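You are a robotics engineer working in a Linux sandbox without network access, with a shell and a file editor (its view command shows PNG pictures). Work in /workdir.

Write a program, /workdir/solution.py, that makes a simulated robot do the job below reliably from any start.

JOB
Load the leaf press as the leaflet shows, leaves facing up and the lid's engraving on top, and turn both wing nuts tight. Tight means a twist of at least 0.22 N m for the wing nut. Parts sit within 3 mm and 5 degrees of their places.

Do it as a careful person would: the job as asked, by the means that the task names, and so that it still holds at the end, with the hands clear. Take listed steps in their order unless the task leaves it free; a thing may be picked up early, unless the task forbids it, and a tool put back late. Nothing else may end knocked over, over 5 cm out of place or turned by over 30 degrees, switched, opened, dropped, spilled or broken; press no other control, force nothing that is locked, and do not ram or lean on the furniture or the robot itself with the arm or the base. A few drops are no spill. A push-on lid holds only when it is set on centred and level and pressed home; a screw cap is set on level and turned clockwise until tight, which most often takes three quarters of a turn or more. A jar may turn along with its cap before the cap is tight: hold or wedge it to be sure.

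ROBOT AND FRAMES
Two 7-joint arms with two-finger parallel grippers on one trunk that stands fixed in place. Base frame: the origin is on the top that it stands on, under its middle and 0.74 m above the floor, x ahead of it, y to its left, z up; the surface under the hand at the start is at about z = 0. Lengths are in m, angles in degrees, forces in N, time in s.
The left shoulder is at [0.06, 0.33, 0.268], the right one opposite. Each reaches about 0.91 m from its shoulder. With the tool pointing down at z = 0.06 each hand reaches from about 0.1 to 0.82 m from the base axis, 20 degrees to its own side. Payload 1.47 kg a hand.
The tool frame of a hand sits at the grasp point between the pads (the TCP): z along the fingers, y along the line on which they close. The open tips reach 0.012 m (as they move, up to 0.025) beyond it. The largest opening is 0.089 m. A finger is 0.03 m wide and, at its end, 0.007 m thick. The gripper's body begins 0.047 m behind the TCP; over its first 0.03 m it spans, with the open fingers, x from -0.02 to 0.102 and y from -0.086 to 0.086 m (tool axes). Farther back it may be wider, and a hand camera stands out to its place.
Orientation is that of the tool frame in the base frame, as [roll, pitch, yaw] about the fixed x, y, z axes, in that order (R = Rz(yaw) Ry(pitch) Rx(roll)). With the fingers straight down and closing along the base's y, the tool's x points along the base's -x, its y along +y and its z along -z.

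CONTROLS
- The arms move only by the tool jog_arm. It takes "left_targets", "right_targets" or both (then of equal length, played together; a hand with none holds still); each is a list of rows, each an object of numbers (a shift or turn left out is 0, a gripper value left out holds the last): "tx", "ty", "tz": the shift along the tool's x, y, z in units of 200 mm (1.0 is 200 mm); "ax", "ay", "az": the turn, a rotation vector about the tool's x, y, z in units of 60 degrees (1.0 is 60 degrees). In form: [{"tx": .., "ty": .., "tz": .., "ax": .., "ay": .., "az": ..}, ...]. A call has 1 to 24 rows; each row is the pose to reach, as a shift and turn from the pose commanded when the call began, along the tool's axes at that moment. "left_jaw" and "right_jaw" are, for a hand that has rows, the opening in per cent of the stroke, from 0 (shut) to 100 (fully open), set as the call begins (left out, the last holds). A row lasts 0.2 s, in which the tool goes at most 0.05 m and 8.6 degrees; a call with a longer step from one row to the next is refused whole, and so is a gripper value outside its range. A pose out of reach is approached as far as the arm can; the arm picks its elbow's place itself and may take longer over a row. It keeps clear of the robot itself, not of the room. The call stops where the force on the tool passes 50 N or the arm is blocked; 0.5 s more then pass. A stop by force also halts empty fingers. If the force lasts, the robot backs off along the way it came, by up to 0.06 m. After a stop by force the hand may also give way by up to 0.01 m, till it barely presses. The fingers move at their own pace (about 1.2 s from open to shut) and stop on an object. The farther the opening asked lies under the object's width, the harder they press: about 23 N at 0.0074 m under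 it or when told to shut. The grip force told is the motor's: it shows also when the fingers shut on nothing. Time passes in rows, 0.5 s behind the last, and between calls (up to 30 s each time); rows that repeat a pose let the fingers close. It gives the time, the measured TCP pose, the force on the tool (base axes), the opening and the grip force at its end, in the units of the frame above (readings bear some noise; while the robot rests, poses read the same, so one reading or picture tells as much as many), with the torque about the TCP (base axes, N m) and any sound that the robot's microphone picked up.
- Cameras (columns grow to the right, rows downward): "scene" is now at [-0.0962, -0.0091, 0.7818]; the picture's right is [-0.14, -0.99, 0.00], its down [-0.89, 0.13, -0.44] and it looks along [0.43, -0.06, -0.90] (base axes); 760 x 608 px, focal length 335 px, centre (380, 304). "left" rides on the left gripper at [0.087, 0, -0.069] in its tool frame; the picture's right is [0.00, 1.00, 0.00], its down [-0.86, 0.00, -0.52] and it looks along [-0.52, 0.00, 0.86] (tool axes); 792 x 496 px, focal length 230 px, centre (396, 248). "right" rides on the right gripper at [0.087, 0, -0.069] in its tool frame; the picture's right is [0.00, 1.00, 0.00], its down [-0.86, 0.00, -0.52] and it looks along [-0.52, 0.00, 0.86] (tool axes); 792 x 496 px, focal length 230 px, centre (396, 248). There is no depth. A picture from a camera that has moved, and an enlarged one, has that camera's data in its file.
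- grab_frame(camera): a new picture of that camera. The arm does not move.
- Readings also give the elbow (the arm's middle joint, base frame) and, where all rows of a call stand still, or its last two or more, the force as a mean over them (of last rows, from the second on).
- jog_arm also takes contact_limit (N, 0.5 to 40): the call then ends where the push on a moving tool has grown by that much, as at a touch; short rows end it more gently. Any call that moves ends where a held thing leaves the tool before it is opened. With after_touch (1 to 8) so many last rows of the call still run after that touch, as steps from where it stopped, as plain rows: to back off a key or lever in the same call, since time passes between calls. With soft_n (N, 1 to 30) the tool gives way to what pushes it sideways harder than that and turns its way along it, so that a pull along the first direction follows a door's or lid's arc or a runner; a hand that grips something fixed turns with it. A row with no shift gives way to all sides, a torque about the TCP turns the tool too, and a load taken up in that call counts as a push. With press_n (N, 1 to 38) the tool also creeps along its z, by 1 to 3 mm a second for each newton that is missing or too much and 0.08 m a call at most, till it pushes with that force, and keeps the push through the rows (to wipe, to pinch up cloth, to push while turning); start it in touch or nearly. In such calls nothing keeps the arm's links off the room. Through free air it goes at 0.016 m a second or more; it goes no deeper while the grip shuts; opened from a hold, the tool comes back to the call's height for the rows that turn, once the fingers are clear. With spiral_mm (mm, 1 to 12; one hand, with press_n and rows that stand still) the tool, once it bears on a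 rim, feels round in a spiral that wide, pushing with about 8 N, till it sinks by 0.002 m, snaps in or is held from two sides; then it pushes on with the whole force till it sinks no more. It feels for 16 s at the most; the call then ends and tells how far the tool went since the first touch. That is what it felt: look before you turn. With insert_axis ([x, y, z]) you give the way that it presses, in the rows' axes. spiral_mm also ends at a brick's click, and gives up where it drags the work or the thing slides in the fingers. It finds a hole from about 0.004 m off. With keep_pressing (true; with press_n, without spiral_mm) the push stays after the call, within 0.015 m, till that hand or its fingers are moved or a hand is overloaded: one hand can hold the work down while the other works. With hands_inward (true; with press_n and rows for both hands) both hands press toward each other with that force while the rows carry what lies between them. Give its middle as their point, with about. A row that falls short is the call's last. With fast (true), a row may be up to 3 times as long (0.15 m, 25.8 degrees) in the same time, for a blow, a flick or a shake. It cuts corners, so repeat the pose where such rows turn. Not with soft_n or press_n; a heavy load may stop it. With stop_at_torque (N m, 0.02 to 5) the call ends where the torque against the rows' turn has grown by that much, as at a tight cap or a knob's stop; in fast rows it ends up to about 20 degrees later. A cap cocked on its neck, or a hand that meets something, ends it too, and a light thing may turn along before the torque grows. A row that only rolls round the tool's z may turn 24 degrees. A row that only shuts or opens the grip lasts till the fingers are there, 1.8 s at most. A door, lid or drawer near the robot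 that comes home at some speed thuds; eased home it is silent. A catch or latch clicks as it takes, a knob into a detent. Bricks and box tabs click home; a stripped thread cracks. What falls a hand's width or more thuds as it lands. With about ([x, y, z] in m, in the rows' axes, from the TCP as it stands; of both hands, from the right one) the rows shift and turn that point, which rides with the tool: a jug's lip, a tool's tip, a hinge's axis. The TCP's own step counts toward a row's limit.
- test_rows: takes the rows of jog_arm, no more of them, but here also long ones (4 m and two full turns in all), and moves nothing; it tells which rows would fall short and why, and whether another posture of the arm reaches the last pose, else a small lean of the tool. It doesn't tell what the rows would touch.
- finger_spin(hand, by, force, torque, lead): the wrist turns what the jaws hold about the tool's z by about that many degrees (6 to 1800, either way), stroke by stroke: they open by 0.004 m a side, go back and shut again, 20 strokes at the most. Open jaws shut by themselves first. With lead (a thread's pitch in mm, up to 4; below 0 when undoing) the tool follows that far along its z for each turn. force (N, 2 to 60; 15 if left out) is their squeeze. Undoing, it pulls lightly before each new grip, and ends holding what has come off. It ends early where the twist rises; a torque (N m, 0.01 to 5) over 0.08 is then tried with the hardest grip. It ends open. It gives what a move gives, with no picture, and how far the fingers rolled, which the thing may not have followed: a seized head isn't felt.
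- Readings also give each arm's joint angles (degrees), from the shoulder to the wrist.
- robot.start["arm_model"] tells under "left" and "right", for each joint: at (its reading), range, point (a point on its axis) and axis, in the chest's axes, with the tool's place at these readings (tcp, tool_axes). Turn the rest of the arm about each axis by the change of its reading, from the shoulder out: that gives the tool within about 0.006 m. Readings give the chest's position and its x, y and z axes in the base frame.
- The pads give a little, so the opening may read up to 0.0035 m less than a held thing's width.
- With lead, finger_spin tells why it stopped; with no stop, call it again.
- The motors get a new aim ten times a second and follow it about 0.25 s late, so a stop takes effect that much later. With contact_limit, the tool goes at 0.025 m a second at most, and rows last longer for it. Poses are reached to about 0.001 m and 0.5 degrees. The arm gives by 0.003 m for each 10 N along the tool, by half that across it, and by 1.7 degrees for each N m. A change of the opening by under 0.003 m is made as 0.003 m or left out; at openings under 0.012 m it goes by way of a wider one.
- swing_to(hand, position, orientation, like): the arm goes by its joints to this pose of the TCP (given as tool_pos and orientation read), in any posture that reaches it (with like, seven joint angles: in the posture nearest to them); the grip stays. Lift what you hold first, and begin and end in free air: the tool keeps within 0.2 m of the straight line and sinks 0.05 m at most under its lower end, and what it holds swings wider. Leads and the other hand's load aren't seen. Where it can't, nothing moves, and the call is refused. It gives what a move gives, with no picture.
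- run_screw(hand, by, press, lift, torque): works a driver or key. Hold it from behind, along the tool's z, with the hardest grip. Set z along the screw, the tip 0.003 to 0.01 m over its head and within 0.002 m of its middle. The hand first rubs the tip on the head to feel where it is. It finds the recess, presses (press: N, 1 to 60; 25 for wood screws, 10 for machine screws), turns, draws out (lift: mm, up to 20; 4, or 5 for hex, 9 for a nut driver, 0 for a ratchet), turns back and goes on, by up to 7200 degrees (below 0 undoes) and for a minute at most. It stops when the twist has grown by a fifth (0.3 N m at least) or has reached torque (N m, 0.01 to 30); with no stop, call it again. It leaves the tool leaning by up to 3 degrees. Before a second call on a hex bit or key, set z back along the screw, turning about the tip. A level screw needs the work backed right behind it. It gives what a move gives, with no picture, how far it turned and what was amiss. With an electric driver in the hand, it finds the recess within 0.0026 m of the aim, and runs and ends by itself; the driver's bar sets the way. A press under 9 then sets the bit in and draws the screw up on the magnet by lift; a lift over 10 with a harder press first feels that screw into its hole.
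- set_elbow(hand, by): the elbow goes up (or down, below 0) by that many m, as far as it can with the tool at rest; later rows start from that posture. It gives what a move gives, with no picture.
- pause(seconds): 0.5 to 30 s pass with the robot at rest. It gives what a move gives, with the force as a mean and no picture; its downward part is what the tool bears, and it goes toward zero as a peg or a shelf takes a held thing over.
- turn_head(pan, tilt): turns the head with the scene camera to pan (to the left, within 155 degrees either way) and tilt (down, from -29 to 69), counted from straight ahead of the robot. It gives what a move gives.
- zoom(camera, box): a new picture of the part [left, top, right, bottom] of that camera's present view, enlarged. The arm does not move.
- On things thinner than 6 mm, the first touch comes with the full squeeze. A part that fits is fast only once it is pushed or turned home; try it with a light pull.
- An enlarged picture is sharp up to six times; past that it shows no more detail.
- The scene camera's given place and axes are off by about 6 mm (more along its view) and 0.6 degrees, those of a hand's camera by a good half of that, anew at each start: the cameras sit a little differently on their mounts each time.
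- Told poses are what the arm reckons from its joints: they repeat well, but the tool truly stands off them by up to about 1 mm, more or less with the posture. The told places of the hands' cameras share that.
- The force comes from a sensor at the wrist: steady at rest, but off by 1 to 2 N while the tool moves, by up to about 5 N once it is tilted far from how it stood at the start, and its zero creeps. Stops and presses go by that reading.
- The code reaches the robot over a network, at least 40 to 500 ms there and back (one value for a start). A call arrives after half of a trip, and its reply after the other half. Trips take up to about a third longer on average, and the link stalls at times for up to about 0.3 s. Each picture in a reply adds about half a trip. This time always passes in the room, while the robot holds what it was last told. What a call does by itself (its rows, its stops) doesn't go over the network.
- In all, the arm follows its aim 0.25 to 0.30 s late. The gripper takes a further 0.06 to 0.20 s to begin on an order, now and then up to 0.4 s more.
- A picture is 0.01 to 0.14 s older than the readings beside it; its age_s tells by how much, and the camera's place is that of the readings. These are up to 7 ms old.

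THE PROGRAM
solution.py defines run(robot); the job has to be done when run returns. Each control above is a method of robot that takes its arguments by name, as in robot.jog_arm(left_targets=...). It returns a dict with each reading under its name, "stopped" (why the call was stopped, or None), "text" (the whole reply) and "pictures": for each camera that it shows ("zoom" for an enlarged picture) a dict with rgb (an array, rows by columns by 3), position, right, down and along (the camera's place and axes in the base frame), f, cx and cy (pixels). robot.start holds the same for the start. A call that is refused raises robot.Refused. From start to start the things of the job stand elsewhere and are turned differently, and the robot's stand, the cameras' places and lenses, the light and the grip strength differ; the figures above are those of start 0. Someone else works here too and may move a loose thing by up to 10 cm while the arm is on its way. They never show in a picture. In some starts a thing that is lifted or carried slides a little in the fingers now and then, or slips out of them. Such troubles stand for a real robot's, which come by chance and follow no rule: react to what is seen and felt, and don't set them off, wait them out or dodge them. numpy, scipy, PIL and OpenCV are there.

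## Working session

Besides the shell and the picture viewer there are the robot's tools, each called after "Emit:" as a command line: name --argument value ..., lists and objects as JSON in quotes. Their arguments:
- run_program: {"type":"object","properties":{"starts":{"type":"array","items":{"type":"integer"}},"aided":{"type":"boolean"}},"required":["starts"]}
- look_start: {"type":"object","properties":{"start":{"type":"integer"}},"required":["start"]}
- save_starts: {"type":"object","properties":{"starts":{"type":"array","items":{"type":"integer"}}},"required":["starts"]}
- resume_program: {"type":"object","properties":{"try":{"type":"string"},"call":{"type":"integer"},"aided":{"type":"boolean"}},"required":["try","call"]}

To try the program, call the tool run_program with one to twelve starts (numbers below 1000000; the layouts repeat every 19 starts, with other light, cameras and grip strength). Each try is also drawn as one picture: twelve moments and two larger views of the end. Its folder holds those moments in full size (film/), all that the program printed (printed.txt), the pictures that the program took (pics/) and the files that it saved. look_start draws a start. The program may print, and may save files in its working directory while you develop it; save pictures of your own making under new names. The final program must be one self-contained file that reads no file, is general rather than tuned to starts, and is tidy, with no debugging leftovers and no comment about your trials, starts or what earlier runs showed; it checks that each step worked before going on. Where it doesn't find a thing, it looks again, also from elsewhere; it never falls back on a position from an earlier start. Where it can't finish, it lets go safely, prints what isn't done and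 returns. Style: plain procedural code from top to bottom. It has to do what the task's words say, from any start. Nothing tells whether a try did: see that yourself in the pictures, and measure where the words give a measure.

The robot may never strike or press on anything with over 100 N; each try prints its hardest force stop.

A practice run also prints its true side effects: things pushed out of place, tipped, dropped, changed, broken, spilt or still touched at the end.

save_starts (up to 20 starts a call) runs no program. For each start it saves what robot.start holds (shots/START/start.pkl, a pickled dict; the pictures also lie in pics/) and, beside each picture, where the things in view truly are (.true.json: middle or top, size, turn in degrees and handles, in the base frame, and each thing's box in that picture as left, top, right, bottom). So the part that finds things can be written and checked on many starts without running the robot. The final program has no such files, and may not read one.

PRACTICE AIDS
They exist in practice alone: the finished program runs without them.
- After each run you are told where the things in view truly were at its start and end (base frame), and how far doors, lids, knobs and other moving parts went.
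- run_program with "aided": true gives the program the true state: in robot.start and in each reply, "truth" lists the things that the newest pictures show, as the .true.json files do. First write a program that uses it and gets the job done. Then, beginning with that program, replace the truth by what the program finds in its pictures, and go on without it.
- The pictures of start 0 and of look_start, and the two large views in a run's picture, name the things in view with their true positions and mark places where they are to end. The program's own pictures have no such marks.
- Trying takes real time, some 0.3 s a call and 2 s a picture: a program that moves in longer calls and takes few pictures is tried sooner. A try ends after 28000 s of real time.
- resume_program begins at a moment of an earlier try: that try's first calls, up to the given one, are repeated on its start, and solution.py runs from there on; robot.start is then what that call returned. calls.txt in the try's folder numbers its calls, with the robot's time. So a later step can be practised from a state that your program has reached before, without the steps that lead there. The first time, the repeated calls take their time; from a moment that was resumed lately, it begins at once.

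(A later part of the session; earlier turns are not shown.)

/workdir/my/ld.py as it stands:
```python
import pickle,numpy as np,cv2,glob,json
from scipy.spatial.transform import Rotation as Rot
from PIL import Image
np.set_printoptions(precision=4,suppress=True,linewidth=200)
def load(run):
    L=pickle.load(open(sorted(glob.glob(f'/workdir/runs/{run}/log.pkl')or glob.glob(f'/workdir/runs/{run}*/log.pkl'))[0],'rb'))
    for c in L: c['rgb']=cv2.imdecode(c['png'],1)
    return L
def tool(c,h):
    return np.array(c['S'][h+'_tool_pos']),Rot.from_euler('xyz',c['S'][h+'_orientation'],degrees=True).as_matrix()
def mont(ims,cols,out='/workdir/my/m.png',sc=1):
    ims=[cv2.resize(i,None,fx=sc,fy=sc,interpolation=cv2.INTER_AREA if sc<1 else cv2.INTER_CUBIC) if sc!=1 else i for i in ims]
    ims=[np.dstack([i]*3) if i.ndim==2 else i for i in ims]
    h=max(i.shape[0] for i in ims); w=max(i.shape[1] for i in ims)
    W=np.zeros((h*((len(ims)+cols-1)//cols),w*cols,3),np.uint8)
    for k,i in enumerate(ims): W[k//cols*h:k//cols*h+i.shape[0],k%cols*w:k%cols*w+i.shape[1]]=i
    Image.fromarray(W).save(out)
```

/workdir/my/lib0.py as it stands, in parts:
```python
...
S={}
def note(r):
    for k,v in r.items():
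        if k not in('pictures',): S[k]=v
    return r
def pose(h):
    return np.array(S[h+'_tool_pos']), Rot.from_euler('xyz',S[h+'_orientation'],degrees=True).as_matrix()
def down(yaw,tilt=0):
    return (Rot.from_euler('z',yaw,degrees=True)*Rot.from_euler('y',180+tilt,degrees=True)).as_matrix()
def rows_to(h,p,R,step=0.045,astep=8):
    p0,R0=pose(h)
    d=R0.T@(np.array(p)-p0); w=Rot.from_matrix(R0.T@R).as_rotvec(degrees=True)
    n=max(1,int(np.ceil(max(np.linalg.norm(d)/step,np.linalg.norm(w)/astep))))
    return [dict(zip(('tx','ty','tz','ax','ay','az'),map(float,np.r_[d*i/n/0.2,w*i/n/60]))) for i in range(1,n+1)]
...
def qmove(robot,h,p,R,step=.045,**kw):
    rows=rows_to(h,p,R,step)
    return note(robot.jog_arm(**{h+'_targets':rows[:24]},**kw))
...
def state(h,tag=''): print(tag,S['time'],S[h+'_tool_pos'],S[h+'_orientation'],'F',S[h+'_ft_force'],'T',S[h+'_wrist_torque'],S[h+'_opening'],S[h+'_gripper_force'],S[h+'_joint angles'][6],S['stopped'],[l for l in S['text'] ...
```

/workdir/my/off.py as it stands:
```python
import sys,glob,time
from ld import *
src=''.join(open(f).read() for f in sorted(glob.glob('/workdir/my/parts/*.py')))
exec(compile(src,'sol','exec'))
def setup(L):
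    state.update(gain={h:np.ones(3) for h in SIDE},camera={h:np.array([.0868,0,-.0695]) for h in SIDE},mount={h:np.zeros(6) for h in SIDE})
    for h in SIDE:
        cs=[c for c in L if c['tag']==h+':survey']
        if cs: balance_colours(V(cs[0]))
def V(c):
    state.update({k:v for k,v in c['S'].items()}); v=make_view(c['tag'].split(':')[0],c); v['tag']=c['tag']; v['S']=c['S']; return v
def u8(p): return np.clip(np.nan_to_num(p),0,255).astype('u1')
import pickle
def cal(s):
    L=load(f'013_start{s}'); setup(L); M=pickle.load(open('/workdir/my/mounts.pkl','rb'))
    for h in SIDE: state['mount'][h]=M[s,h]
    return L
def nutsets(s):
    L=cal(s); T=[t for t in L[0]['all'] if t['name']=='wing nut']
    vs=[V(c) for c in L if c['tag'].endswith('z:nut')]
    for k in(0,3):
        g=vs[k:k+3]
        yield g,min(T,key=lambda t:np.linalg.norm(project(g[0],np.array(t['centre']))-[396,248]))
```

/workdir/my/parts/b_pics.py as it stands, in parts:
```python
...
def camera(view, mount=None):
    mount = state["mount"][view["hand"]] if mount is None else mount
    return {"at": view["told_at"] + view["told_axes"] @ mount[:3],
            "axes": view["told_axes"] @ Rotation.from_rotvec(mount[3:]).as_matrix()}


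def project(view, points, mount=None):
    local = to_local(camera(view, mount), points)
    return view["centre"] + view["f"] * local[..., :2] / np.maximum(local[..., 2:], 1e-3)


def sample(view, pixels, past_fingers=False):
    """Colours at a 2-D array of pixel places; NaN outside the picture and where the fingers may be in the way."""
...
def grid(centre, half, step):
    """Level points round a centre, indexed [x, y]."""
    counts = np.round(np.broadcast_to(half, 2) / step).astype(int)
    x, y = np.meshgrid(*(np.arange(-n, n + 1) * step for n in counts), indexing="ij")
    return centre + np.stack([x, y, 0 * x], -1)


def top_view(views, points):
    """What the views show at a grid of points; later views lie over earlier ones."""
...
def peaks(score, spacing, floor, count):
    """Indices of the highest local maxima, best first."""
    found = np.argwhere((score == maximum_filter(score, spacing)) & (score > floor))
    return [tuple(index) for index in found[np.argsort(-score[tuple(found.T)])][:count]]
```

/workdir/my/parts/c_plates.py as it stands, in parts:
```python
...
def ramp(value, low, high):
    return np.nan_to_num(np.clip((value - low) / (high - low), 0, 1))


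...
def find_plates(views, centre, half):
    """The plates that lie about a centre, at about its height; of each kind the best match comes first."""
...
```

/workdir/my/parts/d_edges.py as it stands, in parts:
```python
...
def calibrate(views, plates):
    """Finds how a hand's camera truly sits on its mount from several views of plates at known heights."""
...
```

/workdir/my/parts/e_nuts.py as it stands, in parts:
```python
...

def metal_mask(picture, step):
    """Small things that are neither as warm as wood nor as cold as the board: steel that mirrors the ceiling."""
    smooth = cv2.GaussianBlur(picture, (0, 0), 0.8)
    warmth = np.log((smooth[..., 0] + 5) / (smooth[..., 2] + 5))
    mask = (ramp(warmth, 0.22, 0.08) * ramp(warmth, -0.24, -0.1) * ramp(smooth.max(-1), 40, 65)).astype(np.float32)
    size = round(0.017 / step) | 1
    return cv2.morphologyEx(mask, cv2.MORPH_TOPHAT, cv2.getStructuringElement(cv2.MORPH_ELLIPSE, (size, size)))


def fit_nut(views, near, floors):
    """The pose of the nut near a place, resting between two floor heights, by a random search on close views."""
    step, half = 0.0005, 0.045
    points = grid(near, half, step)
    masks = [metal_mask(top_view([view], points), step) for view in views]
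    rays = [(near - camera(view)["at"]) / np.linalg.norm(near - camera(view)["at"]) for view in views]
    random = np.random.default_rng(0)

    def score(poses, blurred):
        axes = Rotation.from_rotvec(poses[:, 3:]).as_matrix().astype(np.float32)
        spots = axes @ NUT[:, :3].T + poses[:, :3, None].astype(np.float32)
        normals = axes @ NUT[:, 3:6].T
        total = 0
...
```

View /workdir/my/m.png

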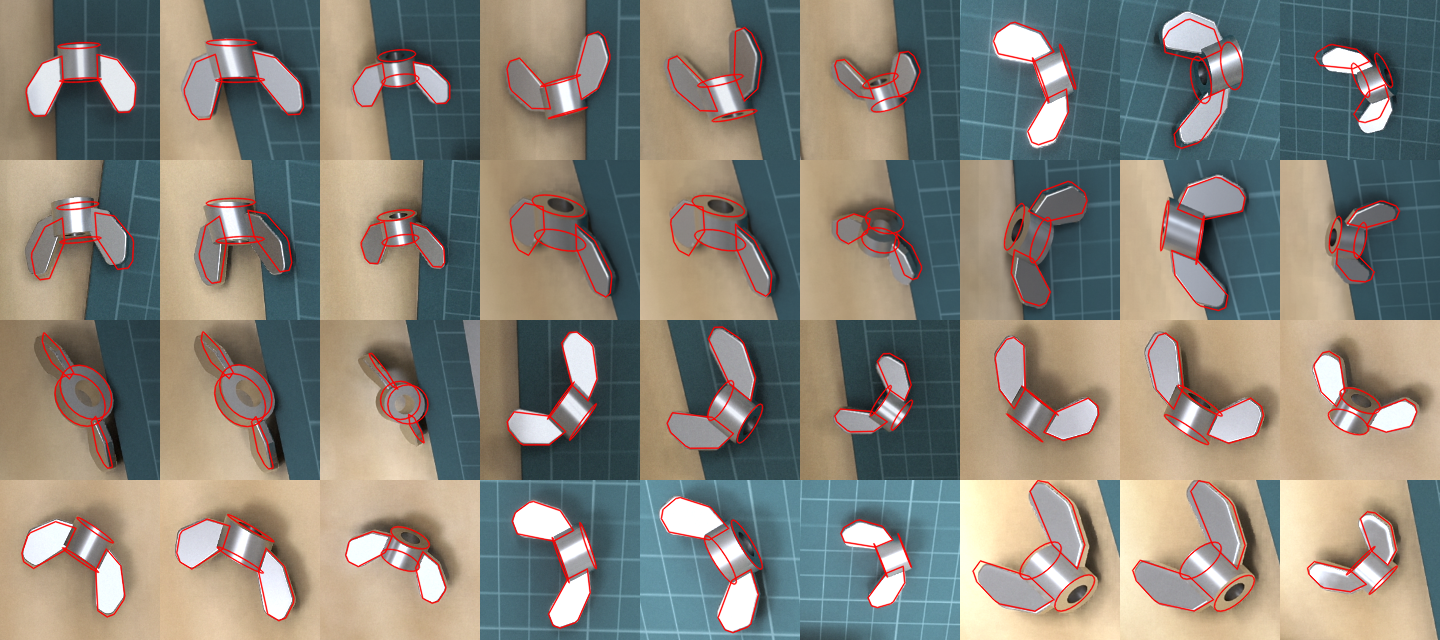

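```bash
cd /workdir/my; cat > parts/f_round.py <<'E'
# ---------------------------------------------------------------- bolts and washers

def ring_means(picture, step, inner, outer, offset=(0, 0), sectors=1):
    """For each place, the picture's means over the sectors of a ring round it."""
    count = int((outer + np.abs(offset).max()) / step) + 2
    x, y = (np.mgrid[-count:count + 1, -count:count + 1] * step - np.reshape(offset, (2, 1, 1)))
    radius, sector = np.hypot(x, y), np.floor(np.arctan2(y, x) / 2 / np.pi * sectors) % sectors
    ring = ramp(radius, inner - step / 2, inner + step / 2) * ramp(radius, outer + step / 2, outer - step / 2)
    kernels = [ring * (sector == index) for index in range(sectors)]
    return np.array([cv2.filter2D(picture, -1, (kernel / kernel.sum()).astype(np.float32)) for kernel in kernels])


def find_bolt(view, near, half):
    """A bolt's flat tip near a place, at that height: an even disc that stands out from the chamfer all round."""
    step = 0.00012
    points = grid(near, half + 0.004, step)
    light = np.nan_to_num(np.log(top_view([view], points).mean(2) + 20), nan=4.5).astype(np.float32)
    inside = ring_means(light, step, 0.0012, 0.0019, sectors=12)
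    outside = ring_means(light, step, 0.0021, 0.0026, sectors=12)
    middle = ring_means(light, step, -1, 0.0011)
    uneven = np.concatenate([inside, middle]).std(0)
    score = np.sqrt(np.abs(inside - outside) + 0.005).mean(0) ** 2 - 1.0 * uneven
    score[np.linalg.norm(points - near, axis=2) > half] = -1
    index = np.unravel_index(score.argmax(), score.shape)
    state["dbg"] = score, light
    return points[index], score[index]


def find_washers(views, centre, half):
    """The washers that lie about a centre, at about its height, best first."""
    step = 0.001 if np.max(half) > 0.05 else 0.0003
    points = grid(centre, half, step)
    steel = steel_mask(top_view(views, points))
    inside = ring_means(steel, step, 0.005, 0.0105, sectors=6)
    outside = ring_means(steel, step, 0.0118, 0.015, sectors=6)
    score = (inside - outside).mean(0) - 0.7 * (inside - outside).std(0)
    return [{"kind": "washer", "at": points[index], "axes": np.eye(3), "score": score[index]}
            for index in peaks(score, round(0.02 / step), 0.25, 6)]


def find_nut_spots(views, centre, half):
    """Places about a centre where a wing nut may lie, best first."""
    points = grid(centre, half, 0.001)
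    steel = small_things(steel_mask(top_view(views, points)), 0.001)
    steel = cv2.morphologyEx(steel, cv2.MORPH_OPEN, cv2.getStructuringElement(cv2.MORPH_ELLIPSE, (5, 5)))
    score = gaussian_filter(steel, 9) * 2 * np.pi * 81
    return [{"kind": "nut", "at": points[index], "axes": np.eye(3), "score": score[index]} for index in peaks(score, 21, 15, 40)]


E
python - <<'E'
s=open('parts/e_nuts.py').read()
a=s.index('def metal_mask'); b=s.index('def fit_nut')
s=s[:a]+'''def steel_mask(picture):
    """What is neither as warm as wood nor as cold as the board, like steel that mirrors the ceiling."""
    smooth = cv2.GaussianBlur(picture, (0, 0), 0.8)
    warmth = np.log((smooth[..., 0] + 5) / (smooth[..., 2] + 5))
    return (ramp(warmth, 0.22, 0.08) * ramp(warmth, -0.24, -0.1) * ramp(smooth.max(-1), 40, 65)).astype(np.float32)


def small_things(mask, step):
    size = round(0.017 / step) | 1
    return cv2.morphologyEx(mask, cv2.MORPH_TOPHAT, cv2.getStructuringElement(cv2.MORPH_ELLIPSE, (size, size)))


'''+s[b:]
s=s.replace('metal_mask(top_view([view], points), step)','small_things(steel_mask(top_view([view], points)), step)')
open('parts/e_nuts.py','w').write(s)
E
cat > t6.py <<'E'
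from off import *
ims=[]
for s in (2,5,8,14,17,18):
    L=cal(s); T=L[0]['all']; b=[t for t in T if t['name']=='press base'][0]; a=np.radians(b['yaw']); u=np.array([np.cos(a),np.sin(a),0]); P=np.array(b['centre']); P[2]=b['foot_top_z'][1]
    F=[]
    for k,c in zip((1,-1),[c for c in L if c['tag']=='left:z:bolt']):
        v=V(c); t0=time.time(); p,sc=find_bolt(v,P+k*.07*u,.008); F.append(p); S,l=state['dbg']
        pk=peaks(S,15,-1,2)
        d=camera(v)['at']-p
        print(s,f"{time.time()-t0:.1f}s",((p-P-k*.07*u)*1e3).round(1),[round(float(S[i]),3) for i in pk],'obl',round(np.degrees(np.arctan2(np.hypot(*d[:2]),d[2]))))
        im=u8(top_view([v],grid(P+k*.07*u,.012,.00012))).copy(); cv2.circle(im,tuple(map(int,pk[0][::-1])),17,(255,0,0),1); ims.append(im)
    print('   spacing',np.linalg.norm(F[0]-F[1]))
    for tags in(('right:first',),('left:survey','left:z:survey'),('right:survey','right:z:survey')):
        vs=[V(c) for c in L if c['tag'] in tags]
        def lab(p):
            t=min(T,key=lambda t:np.hypot(*(t['centre'][:2]-p['at'][:2]))); d=np.hypot(*(t['centre'][:2]-p['at'][:2]))
            return f"{t['name'].split()[-1]}{d*1e3:.0f}:{p['score']:.2f}" if d<.02 else f"({p['at'][0]:.2f},{p['at'][1]:.2f}):{p['score']:.2f}"
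        B=[t for t in T if 'teal' in t['name']][0]['centre']
        print('   W',' '.join(map(lab,find_washers(vs,np.array([B[0]-.03,B[1]-.05,.022]),(.2,.35))[:4])))
        print('   N',' '.join(map(lab,find_nut_spots(vs,np.array([B[0]-.03,B[1]-.05,.012]),(.21,.35))[:9])))
mont(ims,6)
E
python t6.py
```

```text
2 0.1s [-0.  1.  0.] [0.463, 0.061] obl 27
2 0.1s [0.1 0.6 0. ] [0.484, 0.078] obl 8
   spacing 0.14033380933593315
   W washer1:0.87 washer1:0.82 nut8:0.31 (0.12,-0.29):0.29
   N nut3:270.85 washer7:246.62 nut4:225.20 (0.19,0.12):150.32 (0.19,0.18):146.44 washer6:128.03 (0.25,0.18):123.03 (0.25,0.12):122.96 (0.29,-0.26):122.15
   W washer1:0.95 washer1:0.91
   N washer5:285.65 washer6:267.08 nut4:242.16 nut2:202.31 (0.25,0.17):140.33 (0.25,0.11):136.32 (0.20,0.16):136.07 (0.19,0.11):134.27 (0.30,-0.27):125.94
   W washer2:0.91 washer2:0.90 nut8:0.29 nut8:0.26
   N washer9:262.30 washer8:256.49 (0.12,-0.33):248.66 nut4:233.23 nut3:209.49 (0.19,0.18):157.46 (0.19,0.13):145.57 (0.35,-0.32):140.38 (0.35,-0.26):140.33
5 0.1s [1.7 0.4 0. ] [0.65, 0.102] obl 8
5 0.1s [-0.6  1.1  0. ] [0.774, 0.247] obl 28
   spacing 0.14045644419299896
   W washer2:0.93 washer2:0.86 (0.13,-0.35):0.29 (0.13,-0.30):0.29
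   N nut3:222.95 nut4:218.29 (0.20,-0.00):136.73 (0.21,0.05):135.88 (0.26,0.05):132.10 (0.26,-0.01):131.57 (0.25,-0.45):122.17 (0.26,-0.40):120.50 (0.31,-0.40):118.73
   W washer3:0.92 washer4:0.90 (0.21,-0.03):0.26 (0.14,-0.32):0.25
   N washer8:257.93 washer6:242.69 (0.13,-0.33):231.59 nut2:188.60 nut6:186.79 (0.26,0.04):141.74 (0.25,-0.01):140.38 (0.20,-0.01):139.27 (0.31,-0.46):135.71
   W washer1:0.94 washer2:0.89
   N washer8:242.12 washer7:237.00 nut8:229.15 nut4:203.45 (0.31,-0.40):142.68 (0.26,-0.39):142.52 (0.30,-0.45):141.14 (0.25,-0.44):139.05 (0.26,0.05):137.56
8 0.1s [-1.1 -0.1  0. ] [0.596, 0.097] obl 9
8 0.1s [0.1 0.5 0. ] [0.776, 0.179] obl 28
   spacing 0.14076550428805765
   W washer2:0.89 washer2:0.89 (0.12,-0.30):0.29 (0.12,-0.34):0.29
   N nut4:205.79 nut6:172.90 washer6:152.30 (0.18,0.05):151.54 (0.18,0.11):142.51 (0.30,-0.38):126.14 (0.30,-0.32):126.04 (0.24,0.06):122.44 (0.36,-0.38):115.54
   W washer2:0.95 washer3:0.87 nut14:0.37 (0.19,0.12):0.25
   N washer9:251.59 washer10:236.48 nut5:215.25 (0.12,-0.32):200.87 nut3:188.92 (0.23,0.10):142.88 (0.23,0.05):136.88 (0.18,0.05):134.00 (0.17,0.10):133.93
   W washer2:0.94 washer4:0.93 nut12:0.27
   N washer9:241.50 washer7:235.68 nut3:192.23 nut5:175.78 (0.35,-0.32):141.43 (0.18,0.12):140.33 (0.36,-0.37):138.43 (0.30,-0.32):138.15 (0.31,-0.37):136.52
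14 0.1s [-0.4  0.1  0. ] [0.695, 0.085] obl 7
14 0.1s [-1.3  1.   0. ] [0.742, 0.202] obl 28
   spacing 0.14084327175978267
   W washer3:0.89 washer3:0.88 nut11:0.51 (0.12,-0.35):0.30
   N nut1:236.10 washer6:213.05 washer7:182.03 (0.20,0.09):148.11 nut6:141.75 (0.20,0.14):140.61 (0.30,-0.30):136.69 (0.30,-0.35):134.07 (0.25,0.09):133.84
   W washer1:0.89 washer1:0.89 nut14:0.43 nut10:0.29
   N washer7:276.99 washer7:272.26 (0.12,-0.33):254.65 nut1:243.34 nut5:181.73 (0.25,0.13):145.31 (0.32,-0.21):141.31 (0.19,0.13):139.68 (0.20,0.08):137.89
   W washer2:0.93 washer3:0.93 nut11:0.49
   N washer9:251.24 washer7:250.53 nut3:216.79 nut5:163.55 (0.35,-0.35):147.16 (0.30,-0.29):145.88 (0.12,-0.32):145.52 (0.35,-0.29):144.58 (0.33,-0.00):144.53
17 0.1s [0.6 1.  0. ] [0.573, 0.082] obl 14
17 0.0s [-0.1  0.4  0. ] [0.445, 0.201] obl 27
   spacing 0.14008796232313417
   W washer0:0.68 washer1:0.55 nut15:0.41 (0.12,-0.35):0.28
   N (0.53,-0.39):302.84 (0.53,-0.45):267.08 nut1:255.08 nut4:233.40 (0.21,-0.10):136.14 (0.27,-0.10):135.82 (0.32,-0.48):134.04 (0.27,-0.04):130.76 (0.21,-0.04):129.53
   W washer2:0.46 washer1:0.38 nut19:0.33 (0.26,-0.12):0.26
   N (0.53,-0.45):283.42 washer4:206.26 nut6:186.55 nut5:168.52 washer6:163.70 (0.12,-0.33):161.41 (0.21,-0.05):143.23 (0.21,-0.09):138.26 (0.32,-0.48):129.62
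   W washer1:0.96 washer1:0.93 (0.26,-0.11):0.25
   N (0.53,-0.29):300.19 washer8:242.30 washer7:241.19 nut3:217.59 nut2:190.23 (0.37,-0.52):152.13 (0.37,-0.47):147.20 (0.26,-0.03):146.31 (0.32,-0.47):143.45
18 0.1s [-1.1 -0.6  0. ] [0.287, 0.142] obl 24
18 0.1s [-0.2  0.2  0. ] [0.44, 0.095] obl 17
   spacing 0.1403519175582335
   W washer0:0.91 washer0:0.84 nut8:0.28 (0.12,-0.35):0.28
   N nut1:237.77 washer7:216.35 nut8:214.31 washer6:177.14 (0.15,0.07):149.67 (0.21,0.07):141.01 (0.15,0.02):137.53 (0.20,0.02):133.36 (0.24,-0.42):128.00
   W washer0:0.83 washer1:0.51 nut10:0.26
   N washer8:267.76 nut1:207.25 (0.13,-0.32):186.87 (0.13,-0.42):172.08 (0.30,-0.43):136.47 (0.20,0.06):126.67 (0.30,-0.37):126.07 (0.25,-0.43):123.64 (0.20,0.01):122.99
   W washer1:0.94 washer1:0.88 (0.13,-0.33):0.26
   N (0.12,-0.33):267.76 washer9:236.65 washer8:234.91 nut1:231.31 (0.15,0.08):149.74 (0.25,-0.36):146.45 (0.24,-0.41):145.23 (0.30,-0.36):143.75 (0.29,-0.42):142.84
```

View /workdir/my/m.png

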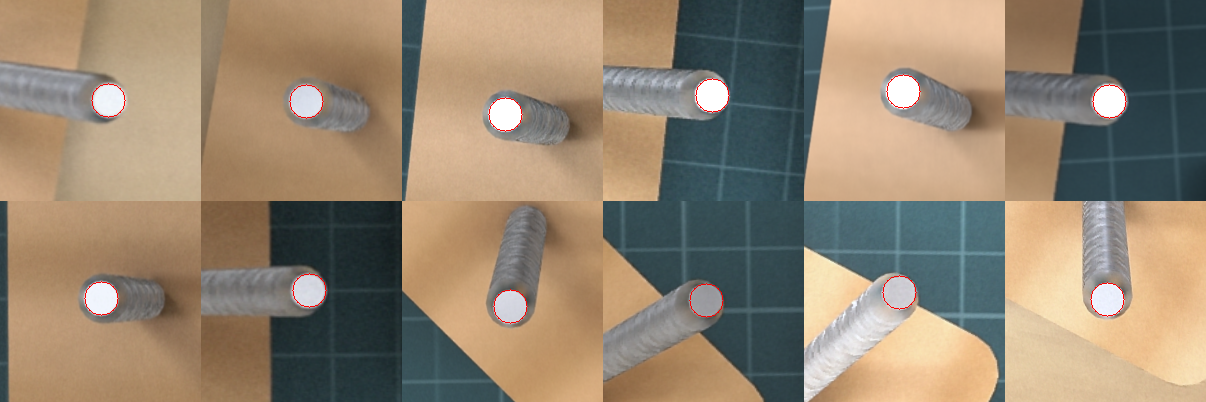

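```bash
cd /workdir/my; python - <<'E'
s=open('parts/e_nuts.py').read()
s=s.replace('''    warmth = np.log((smooth[..., 0] + 5) / (smooth[..., 2] + 5))
    return (ramp(warmth, 0.22, 0.08) * ramp(warmth, -0.24, -0.1) * ramp(smooth.max(-1), 40, 65)).astype(np.float32)''','''    red, green, blue = np.moveaxis(np.log(smooth + 5), -1, 0)
    return (ramp(red - blue, 0.22, 0.08) * ramp(green - red, 0.23, 0.11) * ramp(smooth.max(-1), 40, 65)).astype(np.float32)''')
open('parts/e_nuts.py','w').write(s)
E
cat > t7.py <<'E'
from off import *
from ld import tool as tl
for s in (2,14,5):
    L=load(f'013_start{s}')
    for c in L:
        h=c['tag'].split(':')[0]
        if h=='left' and c['tag'] in('left:cal','left:survey','left:z:survey','left:base','left:z:bolt'):
            p,R=tl(c,h); A=np.column_stack([c['right'],c['down'],c['along']])
            if s!=5: print(s,c['tag'],((R.T@(c['position']-p)-[.0868,0,-.0695])*1e3).round(1),Rotation.from_matrix(R.T@A).as_euler('zyx',degrees=True).round(2),c['age_s'])
for s in (2,5,8,14,17,18):
    L=load(f'013_start{s}'); setup(L); T=L[0]['all']
    for h in SIDE:
      o=[]
      for mode in(0,1):
        state['mount'][h]=np.zeros(6)
        cs=[c for c in L if c['tag']==h+':cal']; vs=[V(c) for c in cs]
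        if mode:
            for v,c in zip(vs,cs): v['told_at']=c['position']
        P=find_plates([vs[0]],np.array([.3,vs[0]['told_at'][1],.026]),(.2,.15))
        P=[p for p in P if p['kind'] in (('red','green') if h=='right' else ('yellow','lid'))]
        for p in P: p['at']=np.r_[p['at'][:2],RISER_TOP+THICK[p['kind']]]
        q=calibrate(vs,P); (m,b,mv),mad,n=state['dbg']
        tr=[min(T,key=lambda t:np.hypot(*(t['centre'][:2]-p['at'][:2]))) for p in mv]
        o.append(f'mad {mad*1e3:.2f} {(m[:3]*1e3).round(1)} '+str(np.ravel([((p['at']-t['centre'])[:2]*1e3).round(1) for p,t in zip(mv,tr)])))
      print(s,h[0],*o)
L=load('008'); setup([]) ; vs=[V(L[i]) for i in (13,12)]
im=u8(top_view(vs[:1],grid(np.array([.325,-.113,.021]),(.16,.31),.001)))
for v in vs: print(v['told_at'])
ims=[]
for i in (11,13):
    v=V(L[i]); P=grid(np.array([.325,-.113,.021]),(.16,.31),.001); im=u8(sample(v,project(v,P),True)).copy(); im[::20,::4]=255; im[::4,10::20]=255; ims.append(im)
mont(ims,1,sc=1.5)
E
python t7.py
```

```text
2 left:cal [-0.5  1.1  0.5] [ 89.99 -31.13   0.1 ] 0.043
2 left:cal [1.1 0.2 0.2] [ 90.02 -31.2    0.04] 0.031
2 left:cal [ 0.5 -0.3  0.1] [ 89.92 -31.13  -0.05] 0.039
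2 left:cal [ 0.3 -0.4  0.8] [ 89.92 -31.15  -0.13] 0.052
2 left:cal [1.1 0.2 0.4] [ 90.03 -31.31   0.07] 0.026
2 left:cal [-0.6  1.1  0.2] [ 90.02 -31.08   0.13] 0.031
2 left:survey [-0.7  0.8  0.4] [ 89.97 -31.14   0.12] 0.022
2 left:z:survey [-0.6  0.9  0.5] [ 89.97 -31.17   0.12] 0.028
2 left:base [1.2 0.7 0.9] [ 90.04 -31.34   0.02] 0.046
2 left:z:bolt [1.3 0.4 0.9] [ 90.03 -31.36  -0.05] 0.042
2 left:z:bolt [ 1.6 -0.2  1.1] [ 89.99 -31.38  -0.09] 0.048
14 left:cal [-3.5  0.6  4.1] [ 90.06 -31.18   0.02] 0.026
14 left:cal [-2.4  0.8  4. ] [ 89.8  -31.2   -0.08] 0.024
14 left:cal [-1.2 -0.1  4. ] [ 89.79 -31.15  -0.16] 0.039
14 left:cal [-1.   0.3  4.7] [ 89.92 -31.22  -0.03] 0.039
14 left:cal [-1.8  0.9  3.3] [ 89.94 -31.16  -0.03] 0.034
14 left:cal [-3.6  0.7  4. ] [ 90.07 -31.19   0.1 ] 0.038
14 left:survey [-2.9  0.2  3.7] [ 89.95 -31.26   0.02] 0.028
14 left:z:survey [-2.8  0.3  3.8] [ 89.95 -31.29   0.02] 0.02
14 left:base [-1.8  0.8  4. ] [ 90.01 -31.25  -0.07] 0.049
14 left:z:bolt [-1.7  0.8  4. ] [ 90.02 -31.26  -0.08] 0.041
14 left:z:bolt [-1.7  0.8  4. ] [ 90.02 -31.26  -0.08] 0.042
2 l mad 0.14 [ 4.7 -0.8 -0.2] [-0.1  0.8  0.1  0.5] mad 0.15 [ 5.1 -0.4 -0.8] [-0.4  0.7 -0.2 -0.1]
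2 r mad 0.18 [ 2.6  1.8 -1.9] [-0.2  1.2  0.3  1. ] mad 0.17 [ 3.3  2.2 -1.5] [-0.5  1.1 -0.1  0.5]
5 l mad 0.12 [ 0.3  0.9 -3.5] [-1.4 -1.9 -0.8 -0.2] mad 0.18 [ 2.2  1.2 -3.6] [-1.5  2.2 -1.1  1.4]
5 r mad 0.13 [-0.3 -0.3  0.5] [ 0.3 -0.6  0.8  0. ] mad 0.11 [ 0.3 -0.4  0.1] [0.4 0.2 0.9 0.1]
8 l mad 0.14 [-1.7 -0.7  0.9] [-0.9  0.5 -0.8  0.1] mad 0.15 [-2.3 -0.2  0.7] [-0.4  0.8 -0.3  0.9]
8 r mad 0.20 [ 3.3 -6.1 -8.7] [-0.2  0.2 -0.  -1.9] mad 0.14 [ 0.9 -5.2 -9. ] [-0.   0.1 -0.   0.2]
14 l mad 0.15 [-0.3  1.7 -8.9] [-0.2  0.6 -0.1  0.2] mad 0.14 [ -1.5   2.2 -13.1] [-1.3 -0.4 -1.  -0.4]
14 r mad 0.16 [-0.9 -0.8  3.3] [-0.1  0.5 -0.  -1.2] mad 0.10 [-1.1 -0.6  3.1] [-0.4  0.6 -0.1 -0.3]
17 l mad 0.11 [-0.7 -1.6  6.5] [0.4 0.2 0.5 0.3] mad 0.11 [-2. -1.  6.] [-0.6 -0.8 -0.5  0.6]
17 r mad 0.17 [ 2.3  0.4 -2.2] [-0.9 -0.3 -0.9 -0.2] mad 0.13 [ 2.   0.4 -2.6] [-1.1  0.6 -0.9 -0.1]
18 l mad 0.10 [2.3 3.2 3.2] [-0.7 -0.1 -0.6 -0.6] mad 0.11 [1.7 3.6 3.1] [-1.9 -1.4 -1.9 -1.8]
18 r mad 0.15 [-2.9  3.   5. ] [ 0.1 -0.6  0.2 -0.4] mad 0.13 [-1.7  3.1  5.1] [-0.3  0.1 -0.2 -0.8]
[ 0.4052 -0.0925  0.2   ]
[ 0.2311 -0.0528  0.2007]
```

View /workdir/my/m.png

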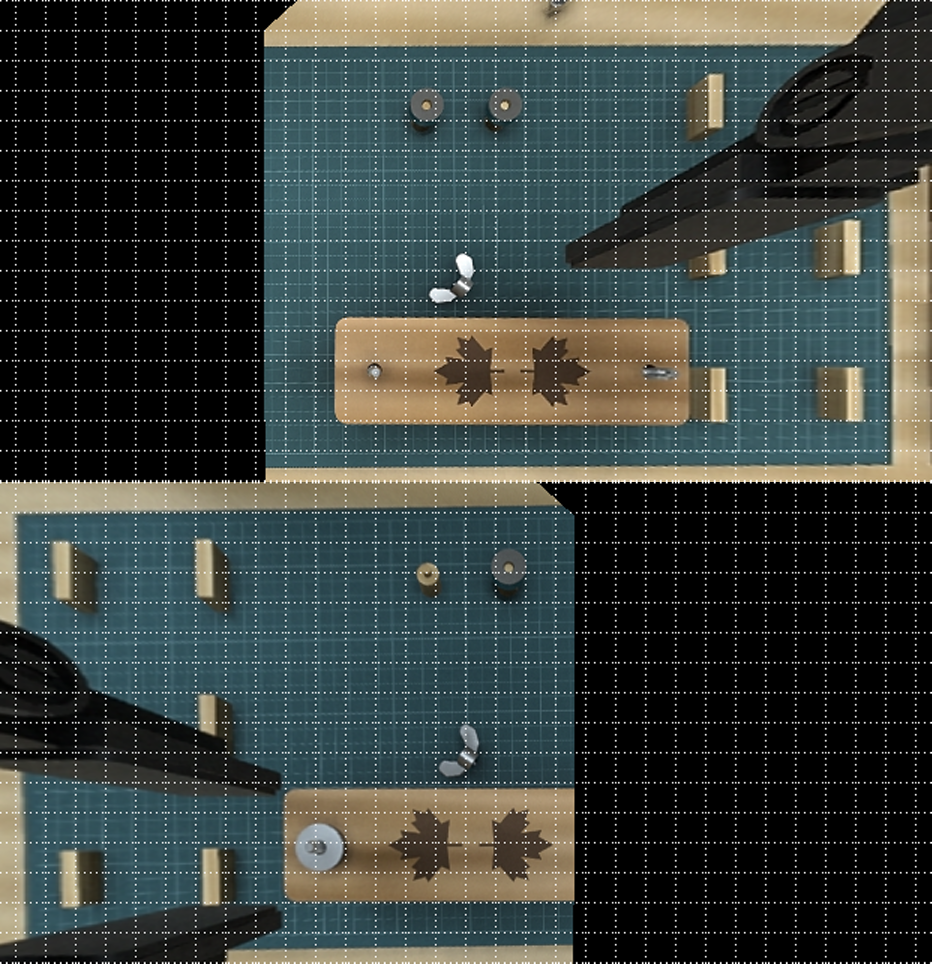

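```bash
cd /workdir; cp solution.py my/collect.py; cat my/lib0.py > solution.py; cat >> solution.py <<'E'
def run(robot):
    note(robot.start); h='left'
    def rel(c):
        p,R=pose(h); A=np.column_stack([c['right'],c['down'],c['along']])
        return np.round(R.T@(c['position']-p)*1e3,1),np.round(Rot.from_matrix(R.T@A).as_euler('zyx',degrees=True),2)
    def st(t): print(t,round(S['time'],1),np.round(np.array(S[h+'_tool_pos'])*1e3,1),S[h+'_orientation'])
    print(rel(robot.start['pictures'][h]))
    for p,yaw in(([.36,.1,.26],90),([.36,.1,.12],170),([.33,-.05,.13],90),([.33,-.08,.10],90)):
        qmove(robot,h,p,down(yaw)); st('moved')
        for i in range(3):
            r=robot.grab_frame(camera=h); c=r['pictures'][h]; 
            if i==0 and p[2]==.26: print(list(r),r['text'][:300])
            a=rel(c); note(robot.pause(seconds=.5)); st('  pause'); print('     cam',np.round(c['position']*1e3,1),'before',*a,'after',*rel(c))
    r=robot.test_rows(left_targets=rows_to(h,[.3,0,.1],down(120),.2,40)); print({k:v for k,v in r.items() if k!='truth'})
    r=robot.test_rows(left_targets=rows_to(h,[.08,.3,.1],down(120),.2,40)); print(r['text'])
    print(S['left_joint angles'],S['left_elbow']); r=note(robot.set_elbow(hand=h,by=.3)); print(S['left_joint angles'],S['left_elbow']); st('elbow'); print(r['text'][:200])
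E
```

```text
(no output)
```

Emit:
run_program --starts '[2]' --aided true

```text
start 2: the program ran to its end; ended at 25 s after 31 calls; force stops 0; side effects: none; picture: runs/014_start2/film.png
truly, at the start (base frame, m): press base middle [0.117, -0.138, 0.032], turned 80.0 degrees; felt pad middle [0.423, 0.137, 0.024], turned -90.0 degrees; red leaf blotter middle [0.325, -0.287, 0.024], turned -90.0 degrees; yellow leaf blotter middle [0.227, 0.137, 0.024], turned -90.0 degrees; green leaf blotter middle [0.423, -0.287, 0.024], turned -90.0 degrees; felt pad middle [0.227, -0.287, 0.024], turned -90.0 degrees; press lid middle [0.325, 0.137, 0.027], turned -90.0 degrees; steel washer middle [0.23, -0.049, 0.02], turned -90.0 degrees; steel washer middle [0.23, -0.101, 0.02], turned -90.0 degrees; wing nut middle [0.466, 0.015, 0.016], turned -177.0 degrees; wing nut middle [0.483, -0.061, 0.008], turned 15.0 degrees; leaf press leaflet middle [0.614, -0.075, 0.133], turned -90.0 degrees; teal project board middle [0.325, -0.075, 0.011], turned -90.0 degrees; letter n block middle [0.4, 0.268, 0.021], turned -84.0 degrees; letter y block middle [0.325, 0.268, 0.021], turned -84.0 degrees; letter o block middle [0.4, 0.33, 0.021], turned -95.0 degrees
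truly, at the end (base frame, m): press base middle [0.117, -0.138, 0.032], turned 80.0 degrees; felt pad middle [0.423, 0.137, 0.024], turned -90.0 degrees; red leaf blotter middle [0.325, -0.287, 0.024], turned -90.0 degrees; yellow leaf blotter middle [0.227, 0.137, 0.024], turned -90.0 degrees; green leaf blotter middle [0.423, -0.287, 0.024], turned -90.0 degrees; felt pad middle [0.227, -0.287, 0.024], turned -90.0 degrees; press lid middle [0.325, 0.137, 0.027], turned -90.0 degrees; steel washer middle [0.23, -0.049, 0.02], turned -90.0 degrees; steel washer middle [0.23, -0.101, 0.02], turned -90.0 degrees; wing nut middle [0.466, 0.015, 0.016], turned -177.0 degrees; wing nut middle [0.483, -0.061, 0.008], turned 15.0 degrees; teal project board middle [0.325, -0.075, 0.011], turned -90.0 degrees; leaf press leaflet middle [0.614, -0.075, 0.133], turned -90.0 degrees; letter y block middle [0.325, 0.268, 0.021], turned -84.0 degrees; letter n block middle [0.4, 0.268, 0.021], turned -84.0 degrees; letter h block middle [0.25, 0.268, 0.021], turned -95.0 degrees
 86.5   1.1 -69. ] [ 90.09 -31.09   0.13] after [ 86.8   1.  -69.1] [ 8.985e+01 -3.119e+01  1.000e-02]
  pause 11.8 [359.7 101.  120.2] [179.9, 0.1, -10.0]
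     cam [445.   85.  189.2] before [ 86.7   1.1 -69.1] [ 8.997e+01 -3.118e+01  7.000e-02] after [ 86.7   1.1 -69.1] [ 8.997e+01 -3.118e+01  7.000e-02]
  pause 13.0 [359.7 101.  120.2] [179.9, 0.1, -10.0]
     cam [445.   85.  189.2] before [ 86.7   1.1 -69.1] [ 8.997e+01 -3.118e+01  8.000e-02] after [ 86.7   1.1 -69.1] [ 8.997e+01 -3.118e+01  8.000e-02]
moved 15.8 [330.1 -50.2 129.5] [179.9, 0.3, -90.1]
  pause 17.0 [330.3 -50.3 129.8] [179.9, 0.2, -89.9]
     cam [ 329.6 -138.6  198.1] before [ 88.    0.5 -69.1] [ 89.99 -31.22   0.  ] after [ 88.1   1.  -68.6] [ 90.23 -31.32   0.13]
  pause 18.2 [330.3 -50.3 129.8] [179.9, 0.2, -89.9]
     cam [ 330.  -138.5  198.4] before [ 88.    0.6 -68.9] [ 9.005e+01 -3.127e+01  5.000e-02] after [ 88.    0.6 -68.9] [ 9.005e+01 -3.127e+01  5.000e-02]
  pause 19.4 [330.3 -50.3 129.8] [179.9, 0.2, -89.9]
     cam [ 330.  -138.6  198.4] before [ 88.1   0.6 -68.9] [ 9.005e+01 -3.126e+01  5.000e-02] after [ 88.1   0.6 -68.9] [ 9.005e+01 -3.126e+01  5.000e-02]
moved 20.1 [330.1 -80.6  99.5] [-180.0, 0.1, -90.0]
  pause 21.3 [329.6 -80.   99.7] [-179.9, 0.0, -90.0]
     cam [ 329.  -167.9  167.6] before [ 87.2   1.1 -68.3] [ 9.008e+01 -3.128e+01  4.000e-02] after [ 87.9   0.5 -67.9] [ 9.008e+01 -3.138e+01 -6.000e-02]
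  pause 22.6 [329.6 -80.   99.7] [-179.9, 0.0, -90.0]
     cam [ 329.1 -167.7  168.7] before [ 87.7   0.4 -69. ] [ 9.001e+01 -3.123e+01  1.000e-02] after [ 87.7   0.4 -69. ] [ 9.001e+01 -3.123e+01  1.000e-02]
  pause 23.8 [329.6 -80.   99.7] [-179.9, 0.0, -90.0]
     cam [ 329.1 -167.7  168.6] before [ 87.7   0.4 -68.9] [ 9.001e+01 -3.123e+01  1.000e-02] after [ 87.7   0.4 -68.9] [ 9.001e+01 -3.123e+01  1.000e-02]
{'stopped': None, 'text': 'every row is in reach', 'every row is in reach': '', 'pictures': {}}
left hand would fall short: row 3 (row 3: joint 2, 4 at its end (1 is at the shoulder); short by 0.104 m and 7.0 degrees; no clear posture reaches the last pose from here)
[25.4, 16.4, 32.4, 122.0, -12.5, 44.7, -24.3] [0.161, 0.251, 0.537]
[25.4, 16.4, 32.4, 122.0, -12.5, 44.7, -24.3] [0.161, 0.251, 0.537]
elbow 24.8 [329.6 -80.   99.7] [-179.9, 0.0, -90.0]
time: 24.8
left_tool_pos: [0.3296, -0.08, 0.0997]
left_orientation: [-179.9, 0.0, -90.0]
left_ft_force: [-0.5, 0.0, -0.1]
left_wrist_torque: [0.0, -0.08, 0.01]
left_opening: 0.0889
left_gripper_force:
```

```bash
cd /workdir; head -22 runs/014_start2/printed.txt | cut -c1-200
```

```text
(array([ 87.4,  -1.1, -69.1]), array([ 90.06, -31.2 ,  -0.11]))
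moved 3.0 [360.   99.9 259.5] [-179.8, -0.2, -89.9]
['stopped', 'text', 'taken', 'truth', 'pictures'] taken
  pause 4.2 [360.3  99.7 259.7] [-179.9, -0.1, -90.1]
     cam [359.7  12.4 329.2] before [ 87.7   0.2 -69.4] [ 9.008e+01 -3.130e+01  2.000e-02] after [ 87.4   0.3 -69.3] [ 89.85 -31.2   -0.  ]
  pause 5.4 [360.3  99.7 259.7] [-179.9, -0.1, -90.1]
     cam [359.7  12.3 329.2] before [ 87.5   0.3 -69.3] [ 9.000e+01 -3.123e+01  3.000e-02] after [ 87.5   0.3 -69.3] [ 9.000e+01 -3.123e+01  3.000e-02]
  pause 6.6 [360.3  99.7 259.7] [-179.9, -0.1, -90.1]
     cam [359.7  12.3 329.2] before [ 87.5   0.3 -69.3] [ 9.000e+01 -3.123e+01  4.000e-02] after [ 87.5   0.3 -69.3] [ 9.000e+01 -3.123e+01  4.000e-02]
moved 9.4 [359.8 100.7 120.5] [179.9, 0.2, -9.8]
  pause 10.6 [359.7 101.  120.2] [179.9, 0.1, -10.0]
     cam [445.1  85.  189.2] before [ 86.5   1.1 -69. ] [ 90.09 -31.09   0.13] after [ 86.8   1.  -69.1] [ 8.985e+01 -3.119e+01  1.000e-02]
  pause 11.8 [359.7 101.  120.2] [179.9, 0.1, -10.0]
     cam [445.   85.  189.2] before [ 86.7   1.1 -69.1] [ 8.997e+01 -3.118e+01  7.000e-02] after [ 86.7   1.1 -69.1] [ 8.997e+01 -3.118e+01  7.000e-02]
  pause 13.0 [359.7 101.  120.2] [179.9, 0.1, -10.0]
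     cam [445.   85.  189.2] before [ 86.7   1.1 -69.1] [ 8.997e+01 -3.118e+01  8.000e-02] after [ 86.7   1.1 -69.1] [ 8.997e+01 -3.118e+01  8.000e-02]
moved 15.8 [330.1 -50.2 129.5] [179.9, 0.3, -90.1]
  pause 17.0 [330.3 -50.3 129.8] [179.9, 0.2, -89.9]
     cam [ 329.6 -138.6  198.1] before [ 88.    0.5 -69.1] [ 89.99 -31.22   0.  ] after [ 88.1   1.  -68.6] [ 90.23 -31.32   0.13]
  pause 18.2 [330.3 -50.3 129.8] [179.9, 0.2, -89.9]
     cam [ 330.  -138.5  198.4] before [ 88.    0.6 -68.9] [ 9.005e+01 -3.127e+01  5.000e-02] after [ 88.    0.6 -68.9] [ 9.005e+01 -3.127e+01  5.000e-02]
  pause 19.4 [330.3 -50.3 129.8] [179.9, 0.2, -89.9]
```

```bash
cd /workdir; cat runs/012_start0/printed.txt | cut -c1-190 | tail -22; head -5 runs/012_start0/calls.txt | cut -c1-200; tail -12 runs/012_start0/calls.txt | cut -c1-260; ls runs/012_start0
```

```text
   nut ([0.416, -0.039, 0.076], -15.0, 0, [0.066, 0.085]) base [0.395, -0.106, 0.041] 73.0 lid [0.05, 0.062]
745.1 [0.417, -0.0397, 0.0996] -29.9 F [-5.1, 6.2, 24.3] Tz 0.02 0.0031  []
746.1 [0.417, -0.0402, 0.0995] -44.7 F [-6.1, 6.5, 24.7] Tz 0.02 0.0031  []
747.1 [0.417, -0.0406, 0.0993] -60.0 F [-5.2, 4.8, 24.3] Tz 0.03 0.0031  []
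   nut ([0.416, -0.039, 0.076], -60.0, 0, [0.066, 0.085]) base [0.395, -0.106, 0.041] 72.0 lid [0.05, 0.062]
748.3 [0.4169, -0.0409, 0.0993] -74.7 F [-4.7, 4.5, 24.3] Tz 0.03 0.0031  []
749.4 [0.4165, -0.0412, 0.0995] -89.7 F [-5.1, 5.3, 24.9] Tz 0.04 0.0031  []
750.4 [0.4163, -0.0413, 0.0995] -104.8 F [-4.7, 3.9, 24.5] Tz 0.04 0.0031  []
   nut ([0.417, -0.04, 0.076], -105.0, 0, [0.066, 0.085]) base [0.396, -0.107, 0.041] 72.0 lid [0.05, 0.062]
751.6 [0.4161, -0.0412, 0.0995] -119.8 F [-4.5, 3.4, 24.3] Tz 0.04 0.0031  []
752.6 [0.4161, -0.0412, 0.0994] -135.0 F [-5.3, 4.1, 24.7] Tz 0.06 0.0031  []
753.7 [0.4161, -0.0411, 0.0994] -149.6 F [-5.4, 7.0, 26.4] Tz 0.05 0.0031  []
   nut ([0.418, -0.04, 0.075], -149.0, 0, [0.066, 0.085]) base [0.396, -0.107, 0.041] 72.0 lid [0.05, 0.062]
jaw 0.044 0.0439 0.1 [0.0, 0.2, 0.2] 756.1
   nut ([0.417, -0.04, 0.076], -149.0, 0, [0.066, 0.085]) base [0.396, -0.107, 0.041] 72.0 lid [0.051, 0.063]
jaw 0 0.0031 19.8 [0.6, -0.3, 0.4] 762.1
763.2 [0.4178, -0.0398, 0.1003] 14.9 F [-4.4, 6.6, 18.5] Tz 0.02 0.0031  []
764.2 [0.4183, -0.0401, 0.0994] 0.2 F [-6.9, 9.4, 24.1] Tz 0.04 0.0031  []
765.2 [0.4185, -0.0403, 0.0997] -13.3 F [-5.9, 9.6, 26.0] Tz 0.82 0.0088  []
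   nut ([0.419, -0.041, 0.075], 178.0, 0, [0.066, 0.085]) base [0.394, -0.106, 0.041] 70.0 lid [0.05, 0.062]
jaw 0.044 0.0439 0.0 [0.1, 0.3, 0.1] 767.7
   nut ([0.419, -0.041, 0.076], 167.0, 0, [0.066, 0.085]) base [0.381, -0.099, 0.041] 56.0 lid [0.051, 0.063]
1 2.6 s swing_to
2 4.6 s swing_to
3 6.5 s jog_arm
4 8.1 s jog_arm
5 8.9 s jog_arm
690 759.4 s jog_arm
691 759.5 s grab_frame
692 759.6 s zoom
693 760.5 s jog_arm
694 762.1 s jog_arm
695 763.2 s jog_arm
696 764.2 s jog_arm
697 765.2 s jog_arm
698 765.3 s grab_frame
699 767.7 s jog_arm
700 768.8 s jog_arm
701 768.9 s grab_frame
calls.txt
film
film.png
log.pkl
pics
printed.txt
solution.py
```

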